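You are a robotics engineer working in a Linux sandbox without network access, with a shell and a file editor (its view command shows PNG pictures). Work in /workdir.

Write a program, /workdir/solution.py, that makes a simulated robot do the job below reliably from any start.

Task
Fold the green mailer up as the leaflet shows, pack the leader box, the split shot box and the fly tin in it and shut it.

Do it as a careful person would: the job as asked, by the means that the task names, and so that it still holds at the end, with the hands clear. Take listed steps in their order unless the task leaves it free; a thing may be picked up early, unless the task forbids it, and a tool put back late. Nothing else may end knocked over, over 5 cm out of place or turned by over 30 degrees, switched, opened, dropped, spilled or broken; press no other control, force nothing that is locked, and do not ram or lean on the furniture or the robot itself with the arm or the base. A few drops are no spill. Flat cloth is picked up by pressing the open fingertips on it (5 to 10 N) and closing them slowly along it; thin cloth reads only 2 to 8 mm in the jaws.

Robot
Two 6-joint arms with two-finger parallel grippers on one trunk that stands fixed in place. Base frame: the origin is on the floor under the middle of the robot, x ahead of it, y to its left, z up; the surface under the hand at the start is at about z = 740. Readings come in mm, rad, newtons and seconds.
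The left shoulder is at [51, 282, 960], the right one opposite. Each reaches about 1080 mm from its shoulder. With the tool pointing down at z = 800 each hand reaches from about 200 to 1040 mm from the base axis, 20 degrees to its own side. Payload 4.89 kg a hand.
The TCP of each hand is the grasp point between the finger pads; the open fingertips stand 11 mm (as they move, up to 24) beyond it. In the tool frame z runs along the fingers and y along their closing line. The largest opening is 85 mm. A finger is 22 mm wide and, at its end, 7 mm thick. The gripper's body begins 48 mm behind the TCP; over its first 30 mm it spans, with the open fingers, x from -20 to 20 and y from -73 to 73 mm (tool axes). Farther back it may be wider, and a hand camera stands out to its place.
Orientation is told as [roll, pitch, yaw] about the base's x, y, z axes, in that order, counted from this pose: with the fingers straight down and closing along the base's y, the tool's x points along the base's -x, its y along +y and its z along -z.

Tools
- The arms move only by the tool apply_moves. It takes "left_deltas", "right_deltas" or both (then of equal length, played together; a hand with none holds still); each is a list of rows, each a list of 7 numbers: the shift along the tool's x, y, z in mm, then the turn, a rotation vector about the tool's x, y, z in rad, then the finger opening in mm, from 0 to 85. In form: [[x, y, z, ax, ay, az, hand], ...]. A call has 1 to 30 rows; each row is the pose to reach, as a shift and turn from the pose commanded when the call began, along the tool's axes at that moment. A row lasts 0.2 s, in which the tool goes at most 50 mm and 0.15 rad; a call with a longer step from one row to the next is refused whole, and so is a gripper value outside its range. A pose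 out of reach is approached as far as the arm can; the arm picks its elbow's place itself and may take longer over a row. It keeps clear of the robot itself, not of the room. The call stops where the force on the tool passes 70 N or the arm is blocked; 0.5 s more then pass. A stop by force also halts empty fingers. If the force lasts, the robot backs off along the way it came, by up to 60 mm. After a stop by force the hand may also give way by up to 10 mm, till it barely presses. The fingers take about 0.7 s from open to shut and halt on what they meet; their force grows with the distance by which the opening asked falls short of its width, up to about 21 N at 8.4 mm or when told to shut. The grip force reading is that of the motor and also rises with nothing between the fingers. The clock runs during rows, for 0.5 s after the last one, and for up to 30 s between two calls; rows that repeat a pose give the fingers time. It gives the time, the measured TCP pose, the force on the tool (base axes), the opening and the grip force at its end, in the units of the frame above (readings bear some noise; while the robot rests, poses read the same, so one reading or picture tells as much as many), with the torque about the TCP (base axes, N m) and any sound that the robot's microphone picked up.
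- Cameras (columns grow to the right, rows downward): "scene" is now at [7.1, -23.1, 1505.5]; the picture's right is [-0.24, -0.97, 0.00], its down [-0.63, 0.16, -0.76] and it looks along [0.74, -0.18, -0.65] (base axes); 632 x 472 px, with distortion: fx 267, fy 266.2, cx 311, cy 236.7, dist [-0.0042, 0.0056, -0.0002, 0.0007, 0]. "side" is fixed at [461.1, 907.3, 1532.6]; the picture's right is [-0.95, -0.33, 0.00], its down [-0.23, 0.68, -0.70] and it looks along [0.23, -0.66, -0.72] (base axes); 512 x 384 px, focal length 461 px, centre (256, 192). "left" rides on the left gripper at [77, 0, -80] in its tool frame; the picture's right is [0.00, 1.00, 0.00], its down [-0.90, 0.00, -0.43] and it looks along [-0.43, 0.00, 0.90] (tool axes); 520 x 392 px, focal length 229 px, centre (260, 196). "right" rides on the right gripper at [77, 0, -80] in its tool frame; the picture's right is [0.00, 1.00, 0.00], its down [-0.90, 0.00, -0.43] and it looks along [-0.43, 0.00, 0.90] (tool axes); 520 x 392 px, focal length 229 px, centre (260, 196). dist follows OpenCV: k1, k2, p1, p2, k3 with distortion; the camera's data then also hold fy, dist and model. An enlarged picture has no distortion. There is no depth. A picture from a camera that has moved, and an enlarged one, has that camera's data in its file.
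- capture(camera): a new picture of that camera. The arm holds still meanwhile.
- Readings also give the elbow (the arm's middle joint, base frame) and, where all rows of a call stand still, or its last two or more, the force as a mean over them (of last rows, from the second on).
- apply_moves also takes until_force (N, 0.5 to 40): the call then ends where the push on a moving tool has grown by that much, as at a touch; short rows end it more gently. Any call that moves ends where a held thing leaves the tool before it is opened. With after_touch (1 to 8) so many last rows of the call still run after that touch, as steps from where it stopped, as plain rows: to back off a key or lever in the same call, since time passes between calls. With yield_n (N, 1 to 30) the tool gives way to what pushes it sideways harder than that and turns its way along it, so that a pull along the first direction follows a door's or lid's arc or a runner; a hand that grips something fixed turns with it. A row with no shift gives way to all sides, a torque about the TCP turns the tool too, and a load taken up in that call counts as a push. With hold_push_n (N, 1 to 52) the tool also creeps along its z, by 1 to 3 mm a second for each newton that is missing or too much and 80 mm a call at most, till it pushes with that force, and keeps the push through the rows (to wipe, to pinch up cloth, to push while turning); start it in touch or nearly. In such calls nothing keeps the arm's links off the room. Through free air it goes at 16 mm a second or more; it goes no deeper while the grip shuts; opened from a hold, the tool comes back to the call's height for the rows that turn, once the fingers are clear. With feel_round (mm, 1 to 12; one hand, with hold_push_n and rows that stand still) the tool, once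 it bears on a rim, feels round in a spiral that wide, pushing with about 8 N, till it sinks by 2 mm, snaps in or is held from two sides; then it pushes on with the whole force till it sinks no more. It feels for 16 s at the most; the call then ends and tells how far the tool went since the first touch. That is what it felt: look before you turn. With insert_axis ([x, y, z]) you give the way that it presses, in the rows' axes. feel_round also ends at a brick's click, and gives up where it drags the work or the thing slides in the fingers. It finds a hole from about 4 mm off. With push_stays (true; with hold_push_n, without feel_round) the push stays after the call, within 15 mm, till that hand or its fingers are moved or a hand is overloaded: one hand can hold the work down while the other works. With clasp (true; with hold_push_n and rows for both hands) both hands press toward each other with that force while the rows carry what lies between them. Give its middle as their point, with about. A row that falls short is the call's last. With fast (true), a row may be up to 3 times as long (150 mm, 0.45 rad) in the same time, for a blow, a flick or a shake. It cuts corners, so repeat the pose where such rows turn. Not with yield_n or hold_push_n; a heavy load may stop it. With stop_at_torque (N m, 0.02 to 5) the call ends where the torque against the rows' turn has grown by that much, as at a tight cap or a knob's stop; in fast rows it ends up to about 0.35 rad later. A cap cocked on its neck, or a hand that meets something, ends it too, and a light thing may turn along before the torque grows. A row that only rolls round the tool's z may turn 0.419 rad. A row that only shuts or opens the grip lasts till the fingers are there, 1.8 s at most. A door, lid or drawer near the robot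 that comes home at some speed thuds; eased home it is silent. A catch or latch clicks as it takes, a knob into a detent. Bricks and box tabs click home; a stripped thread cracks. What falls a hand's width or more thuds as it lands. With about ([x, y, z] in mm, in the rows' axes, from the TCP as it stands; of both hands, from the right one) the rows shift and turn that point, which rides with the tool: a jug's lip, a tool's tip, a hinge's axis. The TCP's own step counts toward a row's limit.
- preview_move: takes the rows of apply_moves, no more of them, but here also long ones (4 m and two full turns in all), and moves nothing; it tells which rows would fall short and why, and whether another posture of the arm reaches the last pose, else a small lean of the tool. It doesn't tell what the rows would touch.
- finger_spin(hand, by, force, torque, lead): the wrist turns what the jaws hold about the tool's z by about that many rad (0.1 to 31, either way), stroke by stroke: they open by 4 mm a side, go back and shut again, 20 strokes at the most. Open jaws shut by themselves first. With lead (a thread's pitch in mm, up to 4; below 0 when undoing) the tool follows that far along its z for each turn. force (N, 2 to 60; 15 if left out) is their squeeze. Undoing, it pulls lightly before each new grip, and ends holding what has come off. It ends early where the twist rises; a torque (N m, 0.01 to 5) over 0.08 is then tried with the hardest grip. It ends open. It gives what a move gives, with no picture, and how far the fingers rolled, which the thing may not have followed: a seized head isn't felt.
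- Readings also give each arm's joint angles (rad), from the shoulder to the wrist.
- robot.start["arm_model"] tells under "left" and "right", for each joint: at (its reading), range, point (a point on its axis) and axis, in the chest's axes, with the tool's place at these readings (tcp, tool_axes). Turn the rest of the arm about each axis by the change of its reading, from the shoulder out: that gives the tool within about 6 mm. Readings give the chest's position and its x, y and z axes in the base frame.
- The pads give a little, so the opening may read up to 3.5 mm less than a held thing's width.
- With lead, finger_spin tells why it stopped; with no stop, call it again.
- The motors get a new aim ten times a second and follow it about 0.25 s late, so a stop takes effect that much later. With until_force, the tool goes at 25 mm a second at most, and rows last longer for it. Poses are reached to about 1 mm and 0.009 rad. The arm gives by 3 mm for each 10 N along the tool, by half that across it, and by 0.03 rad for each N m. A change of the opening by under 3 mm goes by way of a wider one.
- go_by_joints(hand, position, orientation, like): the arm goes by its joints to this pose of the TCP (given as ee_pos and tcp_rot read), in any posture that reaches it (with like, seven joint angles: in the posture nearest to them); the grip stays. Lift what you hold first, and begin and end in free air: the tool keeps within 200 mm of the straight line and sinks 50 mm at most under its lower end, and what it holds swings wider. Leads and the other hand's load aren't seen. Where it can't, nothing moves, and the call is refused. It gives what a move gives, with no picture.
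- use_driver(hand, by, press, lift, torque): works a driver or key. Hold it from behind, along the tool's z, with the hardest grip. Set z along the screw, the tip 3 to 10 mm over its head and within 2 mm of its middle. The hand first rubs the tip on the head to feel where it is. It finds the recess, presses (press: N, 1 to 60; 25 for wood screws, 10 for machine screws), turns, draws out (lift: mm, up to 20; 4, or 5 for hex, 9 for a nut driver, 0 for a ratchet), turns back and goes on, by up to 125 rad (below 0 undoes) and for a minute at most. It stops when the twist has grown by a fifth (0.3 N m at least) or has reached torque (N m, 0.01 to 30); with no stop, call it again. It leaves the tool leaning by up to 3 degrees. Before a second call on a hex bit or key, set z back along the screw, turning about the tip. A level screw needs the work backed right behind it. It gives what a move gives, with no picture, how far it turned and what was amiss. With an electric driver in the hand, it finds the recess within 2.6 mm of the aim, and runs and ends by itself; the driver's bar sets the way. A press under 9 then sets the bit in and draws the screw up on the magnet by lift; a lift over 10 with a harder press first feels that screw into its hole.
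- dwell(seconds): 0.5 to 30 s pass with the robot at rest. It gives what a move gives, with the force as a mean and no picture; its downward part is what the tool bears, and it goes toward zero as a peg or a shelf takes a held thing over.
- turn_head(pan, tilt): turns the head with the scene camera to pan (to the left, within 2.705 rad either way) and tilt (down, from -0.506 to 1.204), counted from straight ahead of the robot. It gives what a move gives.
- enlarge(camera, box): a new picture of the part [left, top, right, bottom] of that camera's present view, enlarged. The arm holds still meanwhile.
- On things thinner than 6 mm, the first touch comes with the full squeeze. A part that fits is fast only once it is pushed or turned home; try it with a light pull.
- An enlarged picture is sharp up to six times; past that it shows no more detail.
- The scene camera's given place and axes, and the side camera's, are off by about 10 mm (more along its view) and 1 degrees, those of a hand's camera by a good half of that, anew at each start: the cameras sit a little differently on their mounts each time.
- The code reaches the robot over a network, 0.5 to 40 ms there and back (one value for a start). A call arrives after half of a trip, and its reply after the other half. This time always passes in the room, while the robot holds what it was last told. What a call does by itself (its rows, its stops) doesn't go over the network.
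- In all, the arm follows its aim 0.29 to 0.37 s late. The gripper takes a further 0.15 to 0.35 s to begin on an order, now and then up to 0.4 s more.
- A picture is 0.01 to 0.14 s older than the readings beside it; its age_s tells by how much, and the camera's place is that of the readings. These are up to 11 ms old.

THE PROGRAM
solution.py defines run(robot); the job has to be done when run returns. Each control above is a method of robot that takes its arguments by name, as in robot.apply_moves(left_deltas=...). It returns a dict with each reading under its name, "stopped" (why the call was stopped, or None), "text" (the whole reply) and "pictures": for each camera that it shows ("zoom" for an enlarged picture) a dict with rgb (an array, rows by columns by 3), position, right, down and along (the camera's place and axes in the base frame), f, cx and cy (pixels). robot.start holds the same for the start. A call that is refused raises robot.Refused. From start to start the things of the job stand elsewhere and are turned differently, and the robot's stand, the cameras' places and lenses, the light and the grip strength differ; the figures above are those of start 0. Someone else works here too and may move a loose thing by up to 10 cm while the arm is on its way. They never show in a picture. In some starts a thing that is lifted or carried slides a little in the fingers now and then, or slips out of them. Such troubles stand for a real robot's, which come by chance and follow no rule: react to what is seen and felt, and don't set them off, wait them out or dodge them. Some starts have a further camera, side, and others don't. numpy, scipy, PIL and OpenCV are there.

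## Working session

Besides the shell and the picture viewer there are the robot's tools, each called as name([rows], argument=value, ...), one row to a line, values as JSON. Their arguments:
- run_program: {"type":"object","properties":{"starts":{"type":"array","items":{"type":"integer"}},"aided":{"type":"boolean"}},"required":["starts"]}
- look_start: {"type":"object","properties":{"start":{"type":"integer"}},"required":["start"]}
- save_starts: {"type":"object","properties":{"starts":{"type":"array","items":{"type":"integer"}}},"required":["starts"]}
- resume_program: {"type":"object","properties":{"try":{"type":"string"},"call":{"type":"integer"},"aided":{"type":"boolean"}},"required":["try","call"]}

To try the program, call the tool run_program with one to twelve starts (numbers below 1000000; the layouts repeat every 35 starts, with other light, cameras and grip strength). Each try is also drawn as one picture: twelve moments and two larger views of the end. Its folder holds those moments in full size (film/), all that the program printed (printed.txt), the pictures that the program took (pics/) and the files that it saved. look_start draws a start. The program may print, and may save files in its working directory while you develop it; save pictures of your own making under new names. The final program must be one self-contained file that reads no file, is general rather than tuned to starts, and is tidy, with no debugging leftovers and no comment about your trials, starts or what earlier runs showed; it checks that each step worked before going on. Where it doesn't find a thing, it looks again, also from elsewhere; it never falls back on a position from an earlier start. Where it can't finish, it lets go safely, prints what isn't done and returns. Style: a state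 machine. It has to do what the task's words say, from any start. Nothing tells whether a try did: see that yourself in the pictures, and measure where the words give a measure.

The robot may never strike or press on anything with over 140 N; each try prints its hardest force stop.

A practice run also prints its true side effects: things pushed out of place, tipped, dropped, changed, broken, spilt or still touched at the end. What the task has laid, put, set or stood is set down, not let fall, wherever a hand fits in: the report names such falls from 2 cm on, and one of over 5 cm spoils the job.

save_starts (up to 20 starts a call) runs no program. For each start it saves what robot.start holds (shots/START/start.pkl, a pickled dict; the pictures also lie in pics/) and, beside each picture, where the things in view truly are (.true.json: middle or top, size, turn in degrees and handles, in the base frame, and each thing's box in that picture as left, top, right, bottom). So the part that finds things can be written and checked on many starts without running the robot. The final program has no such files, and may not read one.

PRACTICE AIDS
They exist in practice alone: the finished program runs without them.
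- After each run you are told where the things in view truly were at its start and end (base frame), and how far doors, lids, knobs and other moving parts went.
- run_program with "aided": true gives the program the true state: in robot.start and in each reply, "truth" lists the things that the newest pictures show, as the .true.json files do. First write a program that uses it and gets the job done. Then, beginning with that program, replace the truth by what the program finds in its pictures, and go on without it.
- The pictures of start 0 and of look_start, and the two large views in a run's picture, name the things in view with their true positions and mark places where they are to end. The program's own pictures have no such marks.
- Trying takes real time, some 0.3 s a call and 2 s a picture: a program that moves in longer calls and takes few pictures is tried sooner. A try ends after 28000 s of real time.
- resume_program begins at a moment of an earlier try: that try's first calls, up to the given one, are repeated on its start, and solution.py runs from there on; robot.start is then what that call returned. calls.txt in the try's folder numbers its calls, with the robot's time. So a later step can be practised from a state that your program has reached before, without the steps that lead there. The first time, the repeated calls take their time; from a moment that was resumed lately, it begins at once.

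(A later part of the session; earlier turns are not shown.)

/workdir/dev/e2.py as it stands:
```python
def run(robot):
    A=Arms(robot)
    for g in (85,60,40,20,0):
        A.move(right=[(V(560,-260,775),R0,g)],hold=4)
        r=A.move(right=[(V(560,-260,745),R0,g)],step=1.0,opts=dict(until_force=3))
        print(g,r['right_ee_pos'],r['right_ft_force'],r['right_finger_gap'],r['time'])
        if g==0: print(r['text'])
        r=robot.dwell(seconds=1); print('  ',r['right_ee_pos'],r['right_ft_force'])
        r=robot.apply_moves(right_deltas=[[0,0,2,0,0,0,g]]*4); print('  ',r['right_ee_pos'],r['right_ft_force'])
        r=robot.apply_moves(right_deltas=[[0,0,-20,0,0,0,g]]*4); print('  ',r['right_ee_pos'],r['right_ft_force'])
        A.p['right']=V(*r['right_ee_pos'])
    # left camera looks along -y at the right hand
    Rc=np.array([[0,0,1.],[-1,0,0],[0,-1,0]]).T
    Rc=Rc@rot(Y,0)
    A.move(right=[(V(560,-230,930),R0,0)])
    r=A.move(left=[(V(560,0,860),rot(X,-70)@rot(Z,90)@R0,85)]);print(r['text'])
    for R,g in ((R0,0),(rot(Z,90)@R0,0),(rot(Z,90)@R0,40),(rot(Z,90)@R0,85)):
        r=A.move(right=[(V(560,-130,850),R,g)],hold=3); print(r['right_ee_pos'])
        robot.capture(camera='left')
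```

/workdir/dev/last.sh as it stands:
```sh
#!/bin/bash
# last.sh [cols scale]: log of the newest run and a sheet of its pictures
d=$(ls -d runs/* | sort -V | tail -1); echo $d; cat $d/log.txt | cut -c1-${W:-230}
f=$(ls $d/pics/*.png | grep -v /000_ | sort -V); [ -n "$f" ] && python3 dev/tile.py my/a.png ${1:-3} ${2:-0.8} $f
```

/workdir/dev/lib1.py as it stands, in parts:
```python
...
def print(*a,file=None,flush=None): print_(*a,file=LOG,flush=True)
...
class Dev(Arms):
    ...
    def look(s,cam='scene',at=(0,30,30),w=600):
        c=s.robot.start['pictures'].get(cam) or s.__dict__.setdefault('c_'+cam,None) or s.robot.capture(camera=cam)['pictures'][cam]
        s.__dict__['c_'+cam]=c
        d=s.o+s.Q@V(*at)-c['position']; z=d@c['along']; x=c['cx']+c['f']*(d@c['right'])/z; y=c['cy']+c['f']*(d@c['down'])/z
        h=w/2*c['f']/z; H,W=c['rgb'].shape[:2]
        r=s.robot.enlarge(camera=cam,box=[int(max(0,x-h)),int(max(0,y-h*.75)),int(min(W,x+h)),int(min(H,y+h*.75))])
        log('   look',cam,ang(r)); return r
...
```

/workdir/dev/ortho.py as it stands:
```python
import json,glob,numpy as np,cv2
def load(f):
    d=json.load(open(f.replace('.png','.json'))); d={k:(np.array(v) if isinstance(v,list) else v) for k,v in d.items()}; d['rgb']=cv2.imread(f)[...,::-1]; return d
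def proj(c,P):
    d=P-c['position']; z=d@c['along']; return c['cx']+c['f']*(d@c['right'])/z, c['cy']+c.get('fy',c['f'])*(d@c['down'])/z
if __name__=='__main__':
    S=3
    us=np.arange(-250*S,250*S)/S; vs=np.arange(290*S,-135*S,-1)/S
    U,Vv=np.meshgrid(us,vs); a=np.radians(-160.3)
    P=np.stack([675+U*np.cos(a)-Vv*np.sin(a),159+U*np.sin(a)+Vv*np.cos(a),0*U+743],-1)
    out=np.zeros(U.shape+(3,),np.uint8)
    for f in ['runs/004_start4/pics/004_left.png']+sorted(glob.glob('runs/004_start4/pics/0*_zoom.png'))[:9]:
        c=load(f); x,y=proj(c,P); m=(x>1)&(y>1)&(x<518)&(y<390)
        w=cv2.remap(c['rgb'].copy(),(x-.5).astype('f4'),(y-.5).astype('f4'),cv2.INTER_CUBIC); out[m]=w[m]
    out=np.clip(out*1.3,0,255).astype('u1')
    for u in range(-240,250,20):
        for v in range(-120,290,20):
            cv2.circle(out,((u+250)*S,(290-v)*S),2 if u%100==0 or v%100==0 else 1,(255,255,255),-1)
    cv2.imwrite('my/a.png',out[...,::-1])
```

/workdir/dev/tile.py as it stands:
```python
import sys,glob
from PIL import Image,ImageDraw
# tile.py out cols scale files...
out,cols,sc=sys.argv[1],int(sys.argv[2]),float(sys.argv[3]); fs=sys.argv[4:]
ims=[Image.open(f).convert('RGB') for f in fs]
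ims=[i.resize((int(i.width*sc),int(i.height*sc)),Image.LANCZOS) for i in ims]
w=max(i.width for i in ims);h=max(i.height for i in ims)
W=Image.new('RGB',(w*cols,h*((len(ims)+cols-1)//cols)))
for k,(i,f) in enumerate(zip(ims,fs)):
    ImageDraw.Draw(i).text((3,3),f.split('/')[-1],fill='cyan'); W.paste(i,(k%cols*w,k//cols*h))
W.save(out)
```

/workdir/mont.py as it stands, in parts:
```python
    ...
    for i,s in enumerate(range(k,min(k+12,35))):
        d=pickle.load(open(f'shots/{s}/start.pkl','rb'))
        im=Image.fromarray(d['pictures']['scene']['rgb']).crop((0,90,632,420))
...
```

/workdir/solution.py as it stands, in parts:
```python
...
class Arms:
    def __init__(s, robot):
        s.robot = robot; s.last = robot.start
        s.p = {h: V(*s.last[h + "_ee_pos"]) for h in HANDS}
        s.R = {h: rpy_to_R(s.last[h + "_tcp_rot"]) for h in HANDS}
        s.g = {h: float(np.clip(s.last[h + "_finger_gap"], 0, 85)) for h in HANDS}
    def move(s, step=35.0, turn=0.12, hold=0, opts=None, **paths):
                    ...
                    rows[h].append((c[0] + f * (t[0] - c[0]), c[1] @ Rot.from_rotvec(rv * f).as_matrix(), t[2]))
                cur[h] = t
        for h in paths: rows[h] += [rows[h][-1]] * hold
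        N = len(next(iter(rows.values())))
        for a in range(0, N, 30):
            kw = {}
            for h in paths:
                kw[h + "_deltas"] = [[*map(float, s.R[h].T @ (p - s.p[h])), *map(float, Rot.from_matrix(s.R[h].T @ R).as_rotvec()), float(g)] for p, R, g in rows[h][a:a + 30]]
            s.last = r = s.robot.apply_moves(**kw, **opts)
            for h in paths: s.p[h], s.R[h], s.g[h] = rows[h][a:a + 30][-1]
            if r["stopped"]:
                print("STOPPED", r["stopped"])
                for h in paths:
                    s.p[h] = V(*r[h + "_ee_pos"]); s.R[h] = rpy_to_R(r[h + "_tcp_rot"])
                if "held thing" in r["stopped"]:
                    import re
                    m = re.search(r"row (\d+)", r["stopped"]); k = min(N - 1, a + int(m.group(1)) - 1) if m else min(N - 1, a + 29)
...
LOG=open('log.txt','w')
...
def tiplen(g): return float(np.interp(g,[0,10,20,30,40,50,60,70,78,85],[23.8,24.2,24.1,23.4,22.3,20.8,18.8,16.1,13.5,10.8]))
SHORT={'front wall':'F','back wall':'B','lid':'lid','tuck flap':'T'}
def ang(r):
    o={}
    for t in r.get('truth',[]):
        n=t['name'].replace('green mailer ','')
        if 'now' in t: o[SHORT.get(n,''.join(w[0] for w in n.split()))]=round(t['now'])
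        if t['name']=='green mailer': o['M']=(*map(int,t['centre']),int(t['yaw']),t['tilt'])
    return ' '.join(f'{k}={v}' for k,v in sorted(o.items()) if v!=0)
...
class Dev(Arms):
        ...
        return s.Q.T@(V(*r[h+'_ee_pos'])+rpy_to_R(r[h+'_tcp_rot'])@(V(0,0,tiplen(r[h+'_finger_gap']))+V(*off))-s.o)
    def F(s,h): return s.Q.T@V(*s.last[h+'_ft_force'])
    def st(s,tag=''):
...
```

```bash
cd /workdir; head -4 runs/010_start20/log.txt | cut -c1-150; cat > dev/lay.py <<'E'
import pickle,numpy as np,cv2,sys
sys.path.insert(0,'dev')
from ortho import proj
S=5
xs=np.arange(1300,300,-S); ys=np.arange(750,-800,-S)
Xg,Yg=np.meshgrid(xs,ys,indexing='ij'); P=np.stack([Xg,Yg,0*Xg+740],-1).astype(float)
T=[]
for s in range(35):
    d=pickle.load(open(f'shots/{s}/start.pkl','rb')); c=d['pictures']['scene']
    x,y=proj(c,P); w=cv2.remap(c['rgb'],(x-.5).astype('f4'),(y-.5).astype('f4'),cv2.INTER_LINEAR)
    for a in range(400,1300,100):
        for b in range(-700,800,100): cv2.circle(w,((750-b)//S,(1300-a)//S),2 if b==0 and a%500==0 else 0,(0,0,255),-1)
    cv2.putText(w,str(s),(3,15),0,.5,(0,255,255)); T.append(w)
    print(s,c['rgb'].shape[:2],round(c['f']),c['position'].round(),d['head pan, tilt'],d['left_ee_pos'],d['right_ee_pos'],d['left_tcp_rot'],round(d['pictures']['left']['f']),d['chest position'][2]) if s%4==0 else 0
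T.append(0*T[0])
cv2.imwrite('my/a.png',np.vstack([np.hstack(T[i:i+6]) for i in range(0,36,6)])[...,::-1])
E
python3 dev/lay.py
```

```text
hold t=8.2/9 L[ -24.  -129.9    0.3] F[ 0.5 -0.3  0.4] g0.1 R[-11.3  34.6   8.1] F[  0.7 -10.2  28.4] g73.2 | M=(659, -28, 741, -104, 0)
STOPPED stopped in row 4 (right hand): the force on the tool passed its limit at 70 N (the readings are from after the stop); the commanded pose is no
touch t=9.5/11 L[ -25.5 -122.6    0.1] F[-0.5  0.6  3. ] g0.1 R[-11.2  36.4   8.8] F[0.1 2.4 4.1] g70.8 | M=(662, -29, 742, -104, 0)
30 t=12.2/15 L[ -24.8 -117.1   27.5] F[-0.7 -7.7 -0.2] g0.1 R[-11.   38.2  10.2] F[-0.8  4.9  6.7] g71.2 | B=7 F=5 M=(665, -30, 748, -104, 7)
0 (472, 632) 267 [   7.  -23. 1506.] [-0.243, 0.71] [559.7, 254.1, 983.4] [616.4, -254.8, 1031.8] [0.0, 0.0, 0.0] 229 959.9
4 (472, 632) 268 [1.000e+00 5.000e+00 1.492e+03] [0.058, 0.859] [671.5, 357.3, 1028.2] [538.2, -156.9, 1018.9] [0.0, 0.0, 0.0] 229 960.0
8 (472, 632) 309 [   4.    4. 1496.] [0.045, 0.812] [597.6, 219.0, 1058.8] [685.0, -239.0, 1028.7] [0.0, 0.0, 0.0] 229 959.9
12 (472, 632) 274 [  12.   -8. 1510.] [-0.086, 0.661] [514.0, 223.3, 1071.3] [605.1, -211.7, 1027.6] [0.0, 0.0, 0.0] 229 959.8
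16 (472, 632) 283 [   3.  -12. 1496.] [-0.131, 0.817] [607.4, 167.0, 1006.0] [619.2, -347.6, 972.7] [0.0, 0.0, 0.0] 229 960.0
20 (472, 632) 238 [   4.  -10. 1496.] [-0.108, 0.812] [531.5, 177.6, 1078.0] [550.6, -300.8, 1007.0] [0.0, 0.0, 0.0] 229 960.1
24 (472, 632) 328 [  -0.   -0. 1489.] [-0.003, 0.888] [535.0, 167.2, 1013.3] [663.4, -285.5, 984.5] [0.0, 0.0, 0.0] 229 960.1
28 (472, 632) 273 [   6.   -4. 1499.] [-0.045, 0.778] [602.2, 223.6, 1009.9] [557.6, -225.8, 1013.2] [0.0, 0.0, 0.0] 229 960.1
32 (472, 632) 331 [  -0.   -7. 1490.] [-0.082, 0.88] [603.3, 127.9, 1021.4] [622.5, -348.8, 1031.6] [0.0, 0.0, 0.0] 229 960.1
```

View /workdir/my/a.png

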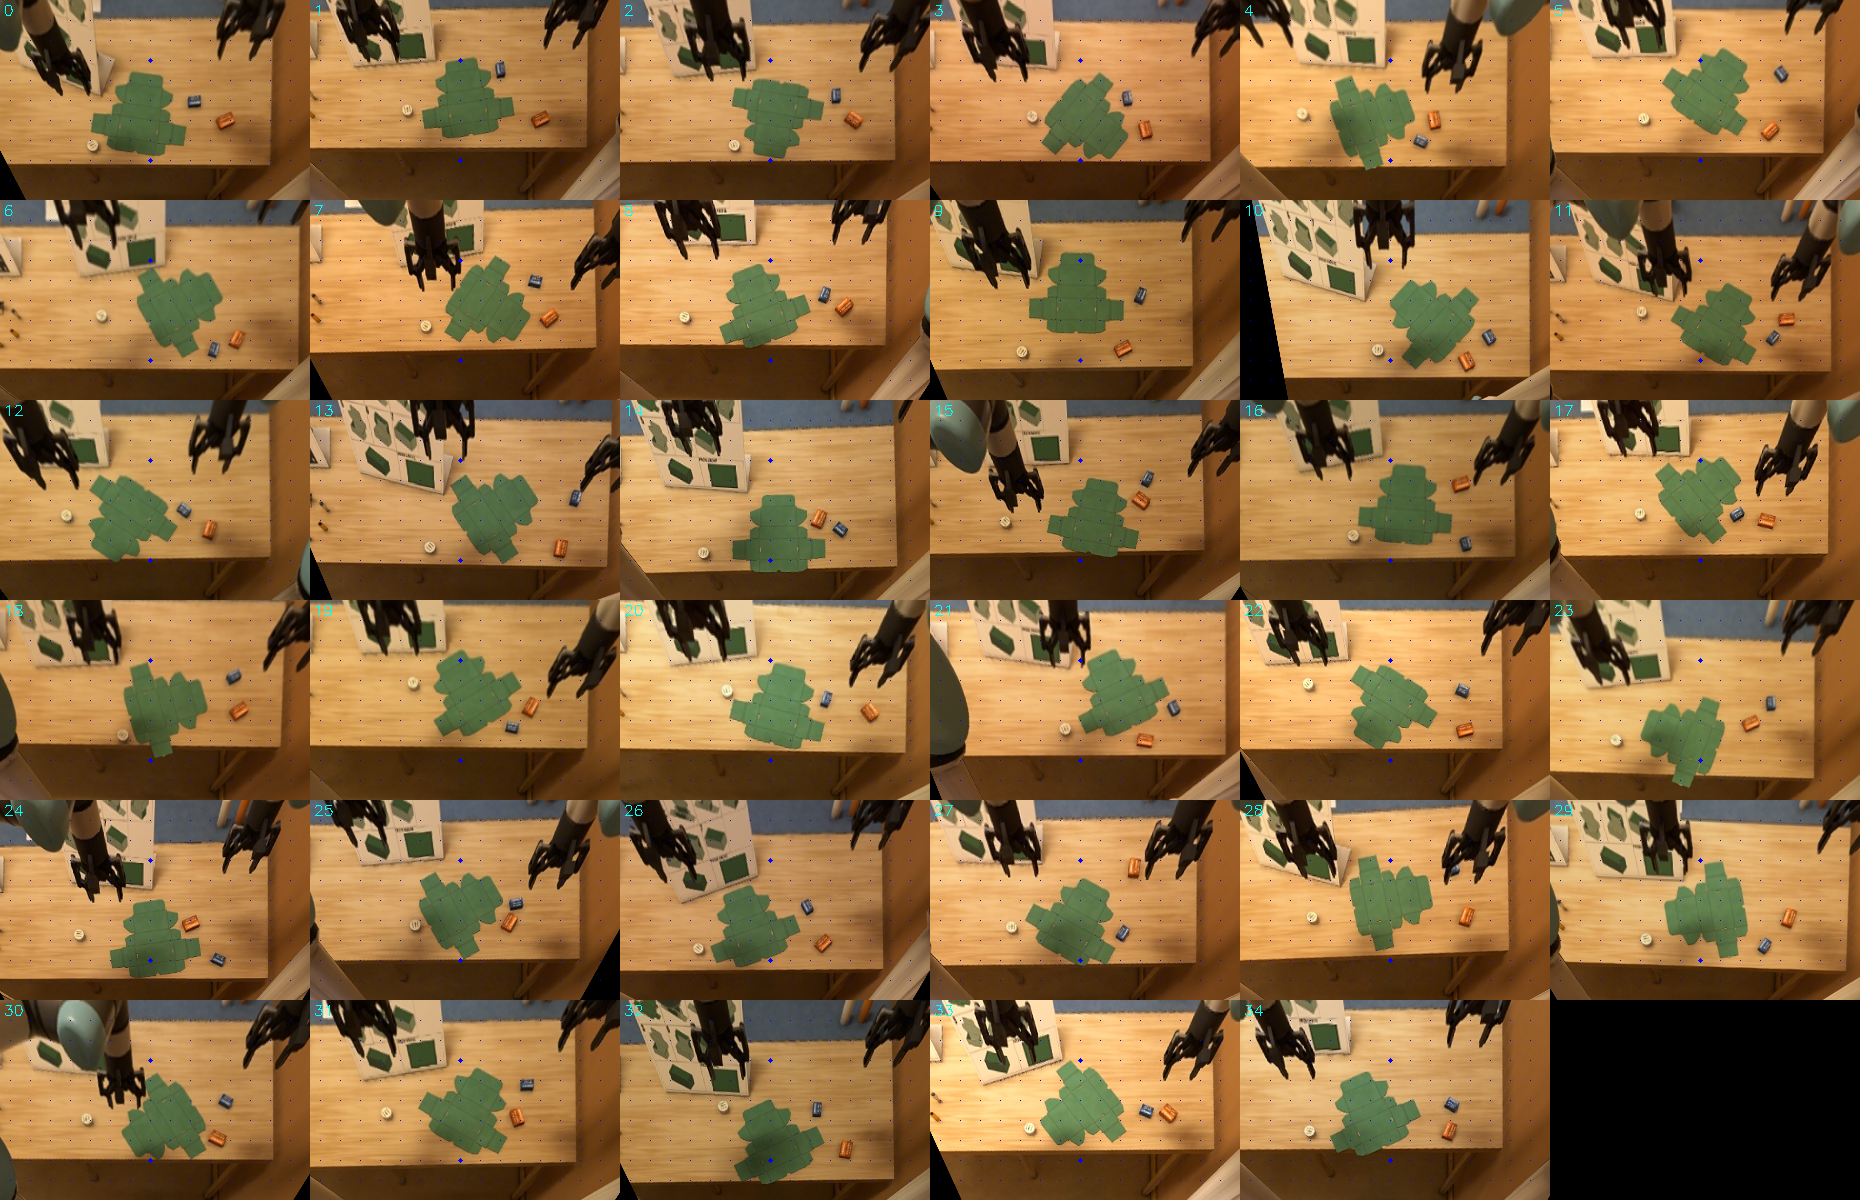

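```bash
cd /workdir; pip list 2>/dev/null | tr -s ' ' | tr '\n' ';'; python3 - <<'E'
import sys; sys.path.insert(0,'dev')
from ortho import *
np.set_printoptions(precision=1,suppress=True)
def hit(c,x,y,Y):
    d=c['along']+(x/1.3-c['cx'])/c['f']*c['right']+(y/1.3-c['cy'])/c['f']*c['down']; return c['position']+d*(Y-c['position'][1])/d[1]-[560,-130,826]
c=load('runs/005_start0/pics/038_left.png')
print()
for n,p,Y in [('box',(215,45),-110),('box',(262,45),-110),('boxfar',(271,35),-150),('cam',(470,8),-150),('cam',(523,44),-110),('cam',(557,0),-110),('tip',(320,220),-123),('tip',(349,220),-123),('pin',(301,135),-70),('pin',(367,135),-70),('fol',(311,182),-105),('fol',(358,182),-105)]: print(n,hit(c,*p,Y))
c=load('runs/005_start0/pics/040_left.png')
for n,p,Y in [('box',(961-676,69),-55),('box',(1054-676,69),-55),('kn',(886-676,90),-115),('pin',(962-676,163),-115),('pin',(975-676,171),-115),('fin',(992-676,180),-123),('fin',(992-676,205),-123),('fin',(997-676,214),-123),('tip',(1001-676,222),-119),('tip',(1018-676,222),-119)]: print(n,hit(c,*p,Y))
E
```

```text
box [ 53.6  20.  103.3]
box [ 32.6  20.  103.3]
boxfar [ 35.2 -20.  100.6]
cam [-70.1 -20.  111.9]
cam [-83.8  20.  103.6]
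cam [-91.1  20.  118.6]
tip [12.   7.  -6.8]
tip [-9.5  7.  -6.8]
pin [13.9 60.  80.2]
pin [-13.   60.   80.1]
fol [14.8 25.  36.6]
fol [-13.2  25.   36.5]
box [ 15.2  75.  107.2]
box [-13.4  75.  107.2]
kn [63.4 15.  83.5]
pin [30.  15.  43.4]
pin [22.7 15.  38.1]
fin [13.2  7.  26.9]
fin [14.3  7.   6.8]
fin [11.1  7.  -1.2]
tip [ 8.2 11.  -5.5]
tip [-4.2 11.  -5.5]
```

```bash
cd /workdir
cat > dev/p1_core.py <<'E'
"""Folds the green mailer, packs three things in it and shuts it.

The mailer's frame has its origin on the table under the middle of the base panel,
u to the mailer's right, v toward its lid and z up. Lengths are mm, angles degrees.
"""
import re
from collections import namedtuple

import cv2
import numpy as np
from scipy.spatial.transform import Rotation

X, Y, Z = np.eye(3)
HANDS = ("left", "right")
HAND = {-1: "left", 1: "right"}
SIDE = {"left": -1, "right": 1}
TOOL_DOWN = np.diag([-1.0, 1.0, -1.0])
TABLE_Z = 740.0


class Failure(Exception):
    """A step that cannot be brought off."""


# ---------------------------------------------------------------- geometry

def vec(*values):
    return np.array(values, float)


def unit(a):
    a = np.asarray(a, float)
    return a / np.linalg.norm(a)


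def cos_sin(degrees):
    return np.cos(np.radians(degrees)), np.sin(np.radians(degrees))


def turn(axis, degrees):
    return cv2.Rodrigues(unit(axis) * np.radians(degrees))[0]


def frame(rotation=np.eye(3), origin=(0, 0, 0)):
    f = np.eye(4)
    f[:3, :3], f[:3, 3] = rotation, origin
    return f


def carry(f, points):
    return np.asarray(points, float) @ f[:3, :3].T + f[:3, 3]


def table_frame(x, y, yaw):
    return frame(turn(Z, yaw), (x, y, TABLE_Z))


def steps(start, end, size):
    """Evenly spaced values after start, up to and with end."""
    return np.linspace(start, end, max(1, int(np.ceil(abs(end - start) / size))) + 1)[1:]


# ---------------------------------------------------------------- the mailer

CARD = 3.0
Panel = namedtuple("Panel", "parent hinge outward length outline")


def build_panels():
    """The blank as it lies flat: each panel's crease, reach from it and outline."""
    def whole(half):
        return half + [(-u, v) for u, v in half[::-1]]

    def flip(points, su, sv):
        return [(su * u, sv * v) for u, v in points]

    wall = [(94.8, 51.6), (94.8, 114.0)]
    notch = [(10.7, 114.0), (9.2, 108.7), (5.3, 104.8), (1.0, 103.5)]
    ear = [(94.8, 54.6), (137, 55.3), (141, 59.3), (141, 96), (116.4, 110.6), (94.8, 112)]
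    wing = [(87.1, 117.4), (99, 119.7), (112, 125.8), (129, 140.6), (141, 159), (141, 188), (87.1, 207.5)]
    flap = [(82.5, 214), (82.5, 248), (80.8, 256.5), (76, 264), (68.5, 268.8), (60, 270.5)]
    table = {"base": (None, (0, 0), (0, 1), 0, whole([(98.2, -51.6), (98.2, 51.6)])),
             "front wall": ("base", (0, -51.6), (0, -1), 62.4, flip(whole(wall + notch), 1, -1)),
             "back wall": ("base", (0, 51.6), (0, 1), 62.8, whole(wall)),
             "lid": ("back wall", (0, 114.4), (0, 1), 99.6, whole([(87.1, 114.4), (87.1, 214)])),
             "tuck flap": ("lid", (0, 214), (0, 1), 56.5, whole(flap))}
    for s, side in HAND.items():
        out = (s, 0)
        for name, parent, u0, u1, v0, v1 in (("outer wall", "base", 98.2, 161.2, 52.7, 52.7),
                                             ("wall top", side + " outer wall", 161.2, 168.1, 48.3, 48),
                                             ("inner wall", side + " wall top", 168.1, 228.7, 48, 45.6)):
            outline = flip([(u0, -v0), (u1, -v1), (u1, v1), (u0, v0)], s, 1)
            table[f"{side} {name}"] = (parent, (s * u0, 0), out, u1 - u0, outline)
        table[side + " front ear"] = ("front wall", (s * 94.8, -78), out, 46.2, flip(ear, s, -1))
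        table[side + " back ear"] = ("back wall", (s * 94.8, 78), out, 46.2, flip(ear, s, 1))
        table[side + " lid wing"] = ("lid", (s * 87.1, 173), out, 53.9, flip(wing, s, 1))
    return {name: Panel(parent, vec(*hinge, CARD / 2), vec(*out, 0), length, np.array(outline, float))
            for name, (parent, hinge, out, length, outline) in table.items()}


PANELS = build_panels()


def panel_frames(angles):
    """For each panel, the frame that takes its flat points to where they are when folded so."""
    frames = {"base": np.eye(4)}
    for name, panel in PANELS.items():
        if panel.parent:
            rotation = turn(np.cross(panel.outward, Z), angles.get(name, 0.0))
            frames[name] = frames[panel.parent] @ frame(rotation, panel.hinge - rotation @ panel.hinge)
    return frames


# ---------------------------------------------------------------- the hands

Pose = namedtuple("Pose", "tip axes gap")
PAD_HALF_WIDTH, PAD_THICKNESS = 11.0, 7.0


def tip_length(gap):
    return np.interp(gap, [0, 20, 40, 60, 72, 85], [23.8, 24.1, 22.3, 18.8, 15.5, 10.8])


def aim(wrist, camera):
    """Tool axes with the wrist in one direction from the tips and the camera toward another."""
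    z = -unit(wrist)
    x = unit(vec(*camera) - z * (z @ vec(*camera)))
    return np.column_stack([x, np.cross(z, x), z])


def tip_corners(axes, gap=0.0):
    """The outer corners of the fingertips, from the middle between them."""
    return np.array([axes @ (i * PAD_HALF_WIDTH, j * (gap / 2 + PAD_THICKNESS), 0)
                     for i in (-1, 1) for j in (-1, 1)])


def reach_toward(axes, direction, gap=0.0):
    return (tip_corners(axes, gap) @ direction).max()


def placed(f, pose):
    return Pose(carry(f, pose.tip), f[:3, :3] @ pose.axes, pose.gap)


def shifted(pose, by=(0, 0, 0), gap=None):
    return Pose(pose.tip + vec(*by), pose.axes, pose.gap if gap is None else gap)


class Hands:
    """Moves the fingertips along poses given in the base frame."""

    def __init__(self, robot):
        self.robot, self.reading = robot, robot.start
        self.heard = ""
        self.aimed = {}
        for hand in HANDS:
            self.adopt(hand, min(self.gap(hand), 85.0))

    def gap(self, hand):
        return self.reading[hand + "_finger_gap"]

    def force(self, hand):
        return vec(*self.reading[hand + "_ft_force"])

    def tool(self, hand):
        axes = Rotation.from_euler("xyz", self.reading[hand + "_tcp_rot"]).as_matrix() @ TOOL_DOWN
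        return frame(axes, self.reading[hand + "_ee_pos"])

    def measured(self, hand, gap=None):
        gap = self.gap(hand) if gap is None else gap
        return placed(self.tool(hand), Pose(tip_length(gap) * Z, np.eye(3), gap))

    def adopt(self, hand, gap):
        self.aimed[hand] = self.measured(hand, gap)

    def wait(self, seconds):
        self.reading = self.robot.dwell(seconds=seconds)

    def move(self, paths, step=45.0, spin=0.14):
        """Plays one list of poses for each hand given, in step. Tells whether they ran through."""
        rows = self.interpolate(paths, step, spin)
        done, total = 0, len(next(iter(rows.values())))
        while done < total:
            batch = {hand: poses[done:done + 30] for hand, poses in rows.items()}
            self.reading = self.robot.apply_moves(**{
                hand + "_deltas": [self.delta(self.aimed[hand], pose) for pose in poses]
                for hand, poses in batch.items()})
            self.heard += self.reading["text"]
            stop = self.reading["stopped"]
            if not stop and "short by" not in self.reading["text"]:
                self.aimed.update({hand: poses[-1] for hand, poses in batch.items()})
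                done += 30
                continue
            row = re.search(r"row (\d+)", stop or "")
            done = min(total, done + (int(row.group(1)) if row else 30))
            for hand in HANDS if stop else batch:
                self.adopt(hand, (rows[hand][done - 1] if hand in rows else self.aimed[hand]).gap)
            if not stop or "held thing" not in stop:
                return False
            done = min(done, total - 1)
        return True

    def interpolate(self, paths, step, spin):
        rows = {hand: [self.aimed[hand]] for hand in paths}
        for i in range(max(map(len, paths.values()))):
            legs = {}
            for hand, path in paths.items():
                a, b = rows[hand][-1], path[min(i, len(path) - 1)]
                legs[hand] = a, b, Rotation.from_matrix(a.axes.T @ b.axes).as_rotvec()
            count = max(max(np.linalg.norm(self.delta(a, b)[:3]) / step, np.linalg.norm(twist) / spin, 1)
                        for a, b, twist in legs.values())
            for hand, (a, b, twist) in legs.items():
                rows[hand] += [Pose(a.tip + t * (b.tip - a.tip) + (1 - t) * (tip_length(b.gap) - tip_length(a.gap)) * a.axes[:, 2],
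                                    a.axes @ cv2.Rodrigues(twist * t)[0], b.gap) for t in steps(0, 1, 1.0001 / count)]
        return {hand: poses[1:] for hand, poses in rows.items()}

    @staticmethod
    def delta(start, end):
        a, b = (pose.tip - tip_length(pose.gap) * pose.axes[:, 2] for pose in (start, end))
        twist = Rotation.from_matrix(start.axes.T @ end.axes).as_rotvec()
        return [float(value) for value in (*start.axes.T @ (b - a), *twist, end.gap)]

E
cat > dev/p3_job.py <<'E'

# ---------------------------------------------------------------- the job

HOLD_DEPTH = 8.0


class Job:
    def __init__(self, robot):
        self.robot = robot
        self.hands = Hands(robot)
        self.place = np.eye(4)
        self.angles = {}

    # -- moves in the mailer's frame

    def go(self, paths, step=45.0, spin=0.14):
        world = {hand: [placed(self.place, pose) for pose in path] for hand, path in paths.items()}
        return self.hands.move(world, step, spin)

    def at(self, hand):
        return placed(np.linalg.inv(self.place), self.hands.aimed[hand])

    def felt(self, hand):
        return self.place[:3, :3].T @ self.hands.force(hand)

    def travel(self, targets, height=100.0):
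        """Up, across and down to each hand's pose."""
        paths = {}
        for hand, pose in targets.items():
            now = self.at(hand)
            paths[hand] = [shifted(now, max(0, height - now.tip[2]) * Z), shifted(pose, max(0, height - pose.tip[2]) * Z), pose]
        return self.go(paths)

    @staticmethod
    def standing(u, v, axes, gap, height):
        """The pose whose lowest fingertip corner is at that height."""
        return Pose(vec(u, v, height + reach_toward(axes, -Z, gap)), axes, gap)

    def bear_down(self, hand, depth=HOLD_DEPTH):
        now = self.at(hand)
        self.go({hand: [self.standing(*now.tip[:2], now.axes, now.gap, CARD - depth)]}, step=6)

    def beside_edge(self, hinge, outward, length):
        return Pose(vec(*hinge[:2], 8) + outward * (length + PAD_HALF_WIDTH + 7), aim(Z, outward), 0)

    def lift_edge(self, hand, hinge, outward, length, angle):
        """Presses a fingertip against a flat panel's edge and rubs it up along its arc."""
        axes = aim(Z, outward)

        def on_arc(a, radius):
            c, s = cos_sin(a)
            sink = np.interp(a, [0, 40], [CARD / 2 + 0.5, 0.5])
            return Pose(hinge + outward * (radius * c + sink * s + PAD_HALF_WIDTH) + Z * (radius * s - sink * c), axes, 0)

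        radius = length - 2.5
        self.go({hand: [on_arc(0, length + 7), on_arc(0, radius)]}, step=3)
        for _ in range(4):
            push = self.felt(hand) @ outward
            if push > 8:
                break
            radius -= np.clip((11 - push) / 3, 1, 3)
            self.go({hand: [on_arc(0, radius)] * 2}, step=3)
        self.go({hand: [on_arc(a, radius) for a in steps(0, 30, 3.5)]})
        self.go({hand: [on_arc(a, np.interp(a, [30, 75], [radius, length - 3])) for a in steps(30, angle, 5)]})
        self.go({hand: [on_arc(angle, length + 15)]}, step=6)

    def lift_front_wall(self):
        wall = PANELS["front wall"]
        edge = wall.hinge - 25 * X, wall.outward, wall.length
        self.travel({"left": self.beside_edge(*edge),
                     "right": self.standing(10, 12, aim((0, 0.4, 1), -Y), 70, 12)})
        self.bear_down("right")
        self.lift_edge("left", *edge, 75)
        self.observe()

    def crease_front_wall(self):
        wall = PANELS["front wall"]
        axes = aim((0, -0.7, 1), -Y)

        def pushing(a, radius=50):
            point = carry(panel_frames({"front wall": a})["front wall"], (-25, wall.hinge[1] - radius, 0))
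            return Pose(point + PAD_HALF_WIDTH * axes[:, 0], axes, 0)

        self.go({"left": [pushing(50, 95), pushing(22, 80), pushing(24)]})
        self.go({"left": [pushing(a) for a in steps(24, 142, 8)]})
        self.hands.wait(9)
        self.go({"left": [pushing(a) for a in steps(142, 70, 12)] + [pushing(60, 90)]})
        self.observe()

    def lift_back_ear(self):
        ear = PANELS["right back ear"]
        edge = ear.hinge, ear.outward, ear.length
        self.travel({"left": Pose(vec(-150, -60, 110), aim((-0.2, -0.3, 1), -Y), 70), "right": shifted(self.beside_edge(*edge), 100 * Z)})
        self.travel({"right": self.beside_edge(*edge),
                     "left": self.standing(0, 12, aim((0, -0.4, 1), -Y), 70, 12)})
        self.bear_down("left")
        self.lift_edge("right", *edge, 85)
        self.observe()

    def crease_back_wall(self):
        def on_ear(wall, ear, slant, gap, back=0.0):
            c, s = cos_sin(slant)
            grip = Pose(vec(117, 70, CARD / 2) + back * vec(c, s, 0), aim((c, s, 0), -Y), gap)
            return placed(panel_frames({"back wall": wall, "right back ear": ear})["right back ear"], grip)

        def swung(wall, gap=0):
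            return on_ear(wall, np.interp(wall, [0, 90, 140], [48, 5, -10]), np.interp(wall, [0, 80], [15, 45]), gap)

        self.go({"right": [shifted(on_ear(0, 45, 15, 14, 40), 30 * Z), on_ear(0, 45, 15, 14, 40)]})
        self.go({"right": [on_ear(0, 45, 15, 14), swung(0, 14)]}, step=10)
        self.go({"right": [swung(0)] * 2})
        self.snap()
        self.go({"right": [swung(a) for a in steps(0, 45, 5)]})
        self.go({"right": [swung(a) for a in steps(45, 85, 5)]})
        self.snap()
        now = self.at("left")
        self.go({"left": [shifted(now, (0, -15, 90)), shifted(now, (-240, -60, 110))]})
        self.go({"right": [swung(a) for a in steps(85, 115, 5)]})
        self.go({"right": [swung(a) for a in steps(115, 142, 5)]})
        self.hands.wait(9)
        self.snap()
        self.go({"right": [swung(a) for a in steps(142, 84, 8)]})
        self.go({"right": [swung(84, 20)] * 2 + [on_ear(84, 5, 45, 20, 60)]})
        self.observe()

E
cat > dev/shim.py <<'E'

# ================= dev shim
import time
T0=time.time(); LOG=open('log.txt','w')
np.set_printoptions(precision=1, suppress=True, linewidth=200)
def log(*a): print(*a,file=LOG,flush=True)
SHORT={'front wall':'F','back wall':'B','lid':'lid','tuck flap':'T'}
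def short(n): return SHORT.get(n,''.join(w[0] for w in n.split()))
def truth_angles(r): return {t['name'].replace('green mailer ',''):t['now'] for t in r.get('truth',[]) if 'now' in t}
class DevRobot:
    def __init__(s,robot): s.r=robot; s.start=robot.start; s.Refused=robot.Refused; s.n=0; s.job=None; s.prev={}; s.last=robot.start; s.pl={}
    def __getattr__(s,name):
        def f(**kw):
            r=getattr(s.r,name)(**kw); s.n+=1
            if 'truth' in r: s.last=r
            if name in('apply_moves','dwell') and s.job is not None and VERBOSE:
                inv=np.linalg.inv(s.job.place); out=[]
                for h in HANDS:
                    A=Rotation.from_euler('xyz',r[h+'_tcp_rot']).as_matrix()@TOOL_DOWN
                    tip=carry(inv,vec(*r[h+'_ee_pos'])+tip_length(r[h+'_finger_gap'])*A[:,2]); F=inv[:3,:3]@vec(*r[h+'_ft_force'])
                    if h+'_deltas' in kw: out.append(f"{h[0].upper()}({tip[0]:.0f},{tip[1]:.0f},{tip[2]:.1f})g{r[h+'_finger_gap']:.0f}")
                    if np.linalg.norm(F)>2: out.append(f"f{h[0].upper()}({F[0]:.0f},{F[1]:.0f},{F[2]:.0f})")
                extra=[l[:200] for l in r['text'].split('\n') if not re.match(r'(time|left_|right_|chest|head pan|(left|right) joints allow)',l)]
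                log(f" {s.n} t{r['time']:.0f}",*out,'|',s.changes(r),*extra)
            elif 'truth' in r and VERBOSE:
                c=s.changes(r)
                if c: log(f' {s.n} {name} |',c)
            return r
        return f
    def changes(s,r):
        o={short(n):round(a) for n,a in truth_angles(r).items()}
        for t in r.get('truth',[]):
            if t['name']=='green mailer': o['M']=(*map(int,t['centre'][:2]),int(t['yaw']),t['tilt'])
            elif 'foot_top_z' in t and 'leaflet' not in t['name']:
                p=carry(np.linalg.inv(true_place(r,s.job.place)),t['centre'])
                if abs(p[0])<110 and abs(p[1])<70: o[t['name'][:3]]=(*map(int,p.round()),int(t['yaw']),t['tilt'])
        c=' '.join(f'{k}={v}'.replace(' ','') for k,v in sorted(o.items()) if v!=s.prev.get(k,0)); s.prev.update(o); return c
def true_place(r,old):
    T={t['name'].replace('green mailer ',''):t for t in r.get('truth',[])}
    if 'green mailer' not in T: return old
    m=T['green mailer']; F=panel_frames(truth_angles(r)); a=[vec(0,0)]; b=[m['centre'][:2]]
    for n,t in T.items():
        if 'pivot' in t and (PANELS[n].parent=='base' or (n.endswith('top') and PANELS[n].parent in T)):
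            a.append(carry(F[n],PANELS[n].hinge)[:2]); b.append(t['pivot'][:2])
    a=np.array(a); b=np.array(b); best=min(m['yaw']+np.linspace(-.45,.45,19),key=lambda y:np.var(b-a@turn(Z,y)[:2,:2].T,0).sum()+.1*(y-m['yaw'])**2)
    return table_frame(*(b-a@turn(Z,best)[:2,:2].T).mean(0),best)
VERBOSE=True
class DevMixin:
    def snap(s,cams=('scene','side'),at=(0,20,40),w=480):
        for cam in cams:
            c=s.robot.start['pictures'].get(cam) or s.__dict__.get('c_'+cam) or s.robot.capture(camera=cam)['pictures'][cam]
            s.__dict__['c_'+cam]=c
            d=carry(s.place,at)-c['position']; z=d@c['along']; x=c['cx']+c['f']*(d@c['right'])/z; y=c['cy']+c['f']*(d@c['down'])/z
            h=w/2*c['f']/z; H,W=c['rgb'].shape[:2]
            s.robot.enlarge(camera=cam,box=[int(max(0,x-h)),int(max(0,y-h*.75)),int(min(W,x+h)),int(min(H,y+h*.75))])
class TruthJob(DevMixin,Job):
    def observe(s,*a,**k):
        s.place=true_place(s.robot.last,s.place); s.angles.update(truth_angles(s.robot.last))
def begin(robot,cls=TruthJob):
    d=DevRobot(robot); j=cls(d); d.job=j; return j
def do(j,*names):
    for n in names:
        n=n if isinstance(n,tuple) else (n,)
        log('==',*n,f'real {time.time()-T0:.0f}'); getattr(j,n[0])(*n[1:])
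E
cat > dev/mk.sh <<'E'
#!/bin/bash
# mk.sh: body of run() on stdin
cd /workdir; cat dev/p[0-9]_*.py dev/shim.py > solution.py; cat >> solution.py; python3 -c "import ast;ast.parse(open('solution.py').read())"
E
chmod +x dev/mk.sh; sed -i 's#grep -v /000_ |#grep -v /000_ | grep "${G:-zoom}" |#' dev/last.sh
dev/mk.sh <<'E'
def run(robot):
    j=begin(robot); j.observe()
    do(j,'lift_front_wall','crease_front_wall','lift_back_ear','crease_back_wall','snap')
E
```

```text
(no output)
```

run_program(starts=[16], aided=true)

```text
start 16: the program crashed; ended at 34 s after 15 calls; force stops 0; side effects: none; picture: runs/011_start16/film.png
truly, at the start (base frame, mm): green mailer middle [701.0, -79.0, 741.0], turned -95.0 degrees; leader box middle [863.0, -352.0, 748.0], turned 107.0 degrees; green mailer inside top [705.0, -79.0, 743.0], turned -95.0 degrees; split shot box middle [573.0, -371.0, 748.0], turned -164.0 degrees; fly tin middle [615.0, 174.0, 749.0], turned -50.0 degrees; green mailer right inner wall middle [682.0, -277.0, 741.0], turned to -0.0 degrees (shut 90.0, open 0.0); green mailer right wall top middle [685.0, -243.0, 741.0], turned to -0.0 degrees (shut 90.0, open 0.0); green mailer right outer wall middle [688.0, -208.0, 741.0], turned to -0.0 degrees (shut 90.0, open 0.0); green mailer right front ear middle [608.0, -188.0, 741.0], turned to -0.0 degrees (shut 90.0, open 0.0); green mailer left inner wall middle [720.0, 119.0, 741.0], turned to -0.0 degrees (shut 90.0, open 0.0); green mailer left front ear middle [631.0, 46.0, 741.0], turned to -0.0 degrees (shut 90.0, open 0.0); green mailer left wall top middle [716.0, 85.0, 741.0], turned to -0.0 degrees (shut 90.0, open 0.0); green mailer left outer wall middle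 [713.0, 51.0, 741.0], turned to -0.0 degrees (shut 90.0, open 0.0); green mailer right back ear middle [771.0, -203.0, 741.0], turned to 0.0 degrees (shut 90.0, open 0.0); green mailer left back ear middle [793.0, 31.0, 741.0], turned to 0.0 degrees (shut 90.0, open 0.0); green mailer front wall middle [618.0, -71.0, 741.0], turned to 0.0 degrees (shut 90.0, open 0.0)
truly, at the end (base frame, mm): green mailer middle [704.0, -79.0, 742.0], turned -96.0 degrees; leader box middle [863.0, -352.0, 748.0], turned 107.0 degrees; green mailer inside top [708.0, -79.0, 743.0], turned -96.0 degrees; split shot box middle [573.0, -371.0, 748.0], turned -164.0 degrees; fly tin middle [615.0, 174.0, 749.0], turned -50.0 degrees; green mailer back wall middle [787.0, -88.0, 742.0], turned to 0.0 degrees (shut 90.0, open 0.0); green mailer front wall middle [622.0, -70.0, 742.0], turned to 0.0 degrees (shut 90.0, open 0.0); green mailer right outer wall middle [691.0, -208.0, 742.0], turned to 0.1 degrees (shut 90.0, open 0.0); green mailer right back ear middle [773.0, -205.0, 742.0], turned to 0.0 degrees (shut 90.0, open 0.0); green mailer left front ear middle [635.0, 46.0, 742.0], turned to 0.0 degrees (shut 90.0, open 0.0); green mailer left outer wall middle [718.0, 50.0, 742.0], turned to 0.1 degrees (shut 90.0, open 0.0); green mailer right front ear middle [611.0, -187.0, 742.0], turned to 0.0 degrees (shut 90.0, open 0.0); green mailer left back ear middle [798.0, 29.0, 742.0], turned to 0.0 degrees (shut 90.0, open 0.0); green mailer lid middle [868.0, -96.0, 742.0], turned to -0.0 degrees (shut 90.0, open 0.0); green mailer right wall top middle [687.0, -243.0, 742.0], turned to -0.0 degrees (shut 90.0, open 0.0); green mailer left wall top middle [721.0, 85.0, 742.0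], turned to -0.0 degrees (shut 90.0, open 0.0)
truly, parts that move: green mailer right inner wall turns from 90 (shut) to 0 (open) degrees: -0 at the start, -0 to -0 on the way, -0 at the end; green mailer right wall top turns from 90 (shut) to 0 (open) degrees: -0 at the start, -0 to -0 on the way, -0 at the end; green mailer right outer wall turns from 90 (shut) to 0 (open) degrees: -0 at the start, -0 to 0.2 on the way, 0.1 at the end; green mailer right front ear turns from 90 (shut) to 0 (open) degrees: -0 at the start, -0 to -0 on the way, 0 at the end; green mailer left inner wall turns from 90 (shut) to 0 (open) degrees: -0 at the start, -0 to -0 on the way, -0 at the end; green mailer left front ear turns from 90 (shut) to 0 (open) degrees: -0 at the start, -0 to -0 on the way, 0 at the end; green mailer left wall top turns from 90 (shut) to 0 (open) degrees: -0 at the start, -0 to -0 on the way, -0 at the end; green mailer left outer wall turns from 90 (shut) to 0 (open) degrees: -0 at the start, -0 to 0.1 on the way, 0.1 at the end
Traceback (most recent call last):
  File "solution.py", line 414, in run
    do(j,'lift_front_wall','crease_front_wall','lift_back_ear','crease_back_wall','snap')
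    ~~^^^^^^^^^^^^^^^^^^^^^^^^^^^^^^^^^^^^^^^^^^^^^^^^^^^^^^^^^^^^^^^^^^^^^^^^^^^^^^^^^^^
  File "solution.py", line 411, in do
    log('==',*n,f'real {time.time()-T0:.0f}'); getattr(j,n[0])(*n[1:])
                                               ~~~~~~~~~~~~~~~^^^^^^^^
  File "solution.py", line 315, in lift_back_ear
    self.travel({"left": Pose(vec(-150, -60, 110), aim((-0.2, -0.3, 1), -Y), 70), "right": shifted(self.beside_edge(*edge), 100 * Z)})
    ~~~~~~~~~~~^^^^^^^^^^^^^^^^^^^^^^^^^^^^^^^^^^^^^^^^^^^^^^^^^^^^^^^^^^^^^^^^^^^^^^^^^^^^^^^^^^^^^^^^^^^^^^^^^^^^^^^^^^^^^^^^^^^^^^^
  File "solution.py", line 254, in travel
    return self.go(paths)
           ~~~~~~~^^^^^^^
  File "solution.py", line 240, in go
    return self.hands.move(world, step, spin)
           ~~~~~~~~~~~~~~~^^^^^^^^^^^^^^^^^^^
  File "solution.py", line 185, in move
    self.reading = self.robot.apply_moves(**{
                   ~~~~~~~~~~~~~~~~~~~~~~^^^^
  File "solution.py", line 361, in f
    r=getattr(s.r,name)(**kw); s.n+=1
Refused: row 1 steps farther than a row can; nothing moved
```

```bash
cd /workdir; W=330 dev/last.sh 4 0.7
```

```text
runs/011_start16
== lift_front_wall real 0
 1 t3 L(-25,-131,7.2)g0 R(10,12,16.3)g70 | M=(701,-79,-95,0)
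 2 t4 R(10,13,6.3)g72 fR(1,-6,17) | 
 3 t6 L(-25,-125,-0.1)g0 fL(-2,-5,3) fR(1,-5,17) | 
 4 t7 L(-25,-123,0.1)g0 fL(-1,-6,1) fR(-0,-1,16) | M=(703,-79,-96,0)
 5 t8 L(-25,-122,0.1)g0 fL(-1,-8,1) fR(1,-0,15) | 
 6 t9 L(-25,-121,0.1)g0 fL(-1,-10,2) fR(0,3,14) | M=(705,-79,-96,0)
 7 t12 L(-25,-111,30.3)g0 fR(1,2,15) | 
 8 t14 L(-25,-79,59.2)g0 fR(1,2,14) | 
 9 t15 L(-24,-84,76.0)g0 fR(0,2,15) | 
== crease_front_wall real 26
 10 t18 L(-24,-106,15.7)g0 fR(0,2,15) | 
 11 t21 L(-24,-22,28.1)g0 fR(1,2,14) | 
 12 t31 fR(2,2,14) | 
 13 t33 L(-24,-109,73.5)g0 fR(1,2,15) | 
== lift_back_ear real 51
 14 t34 L(-26,-106,80.2)g0 fL(-1,3,-1) R(12,10,29.6)g70 fR(1,1,-2) | M=(704,-79,-96,0) stopped in row 3 (right hand): the held thing left the tool; the commanded pose is now the measured one
```

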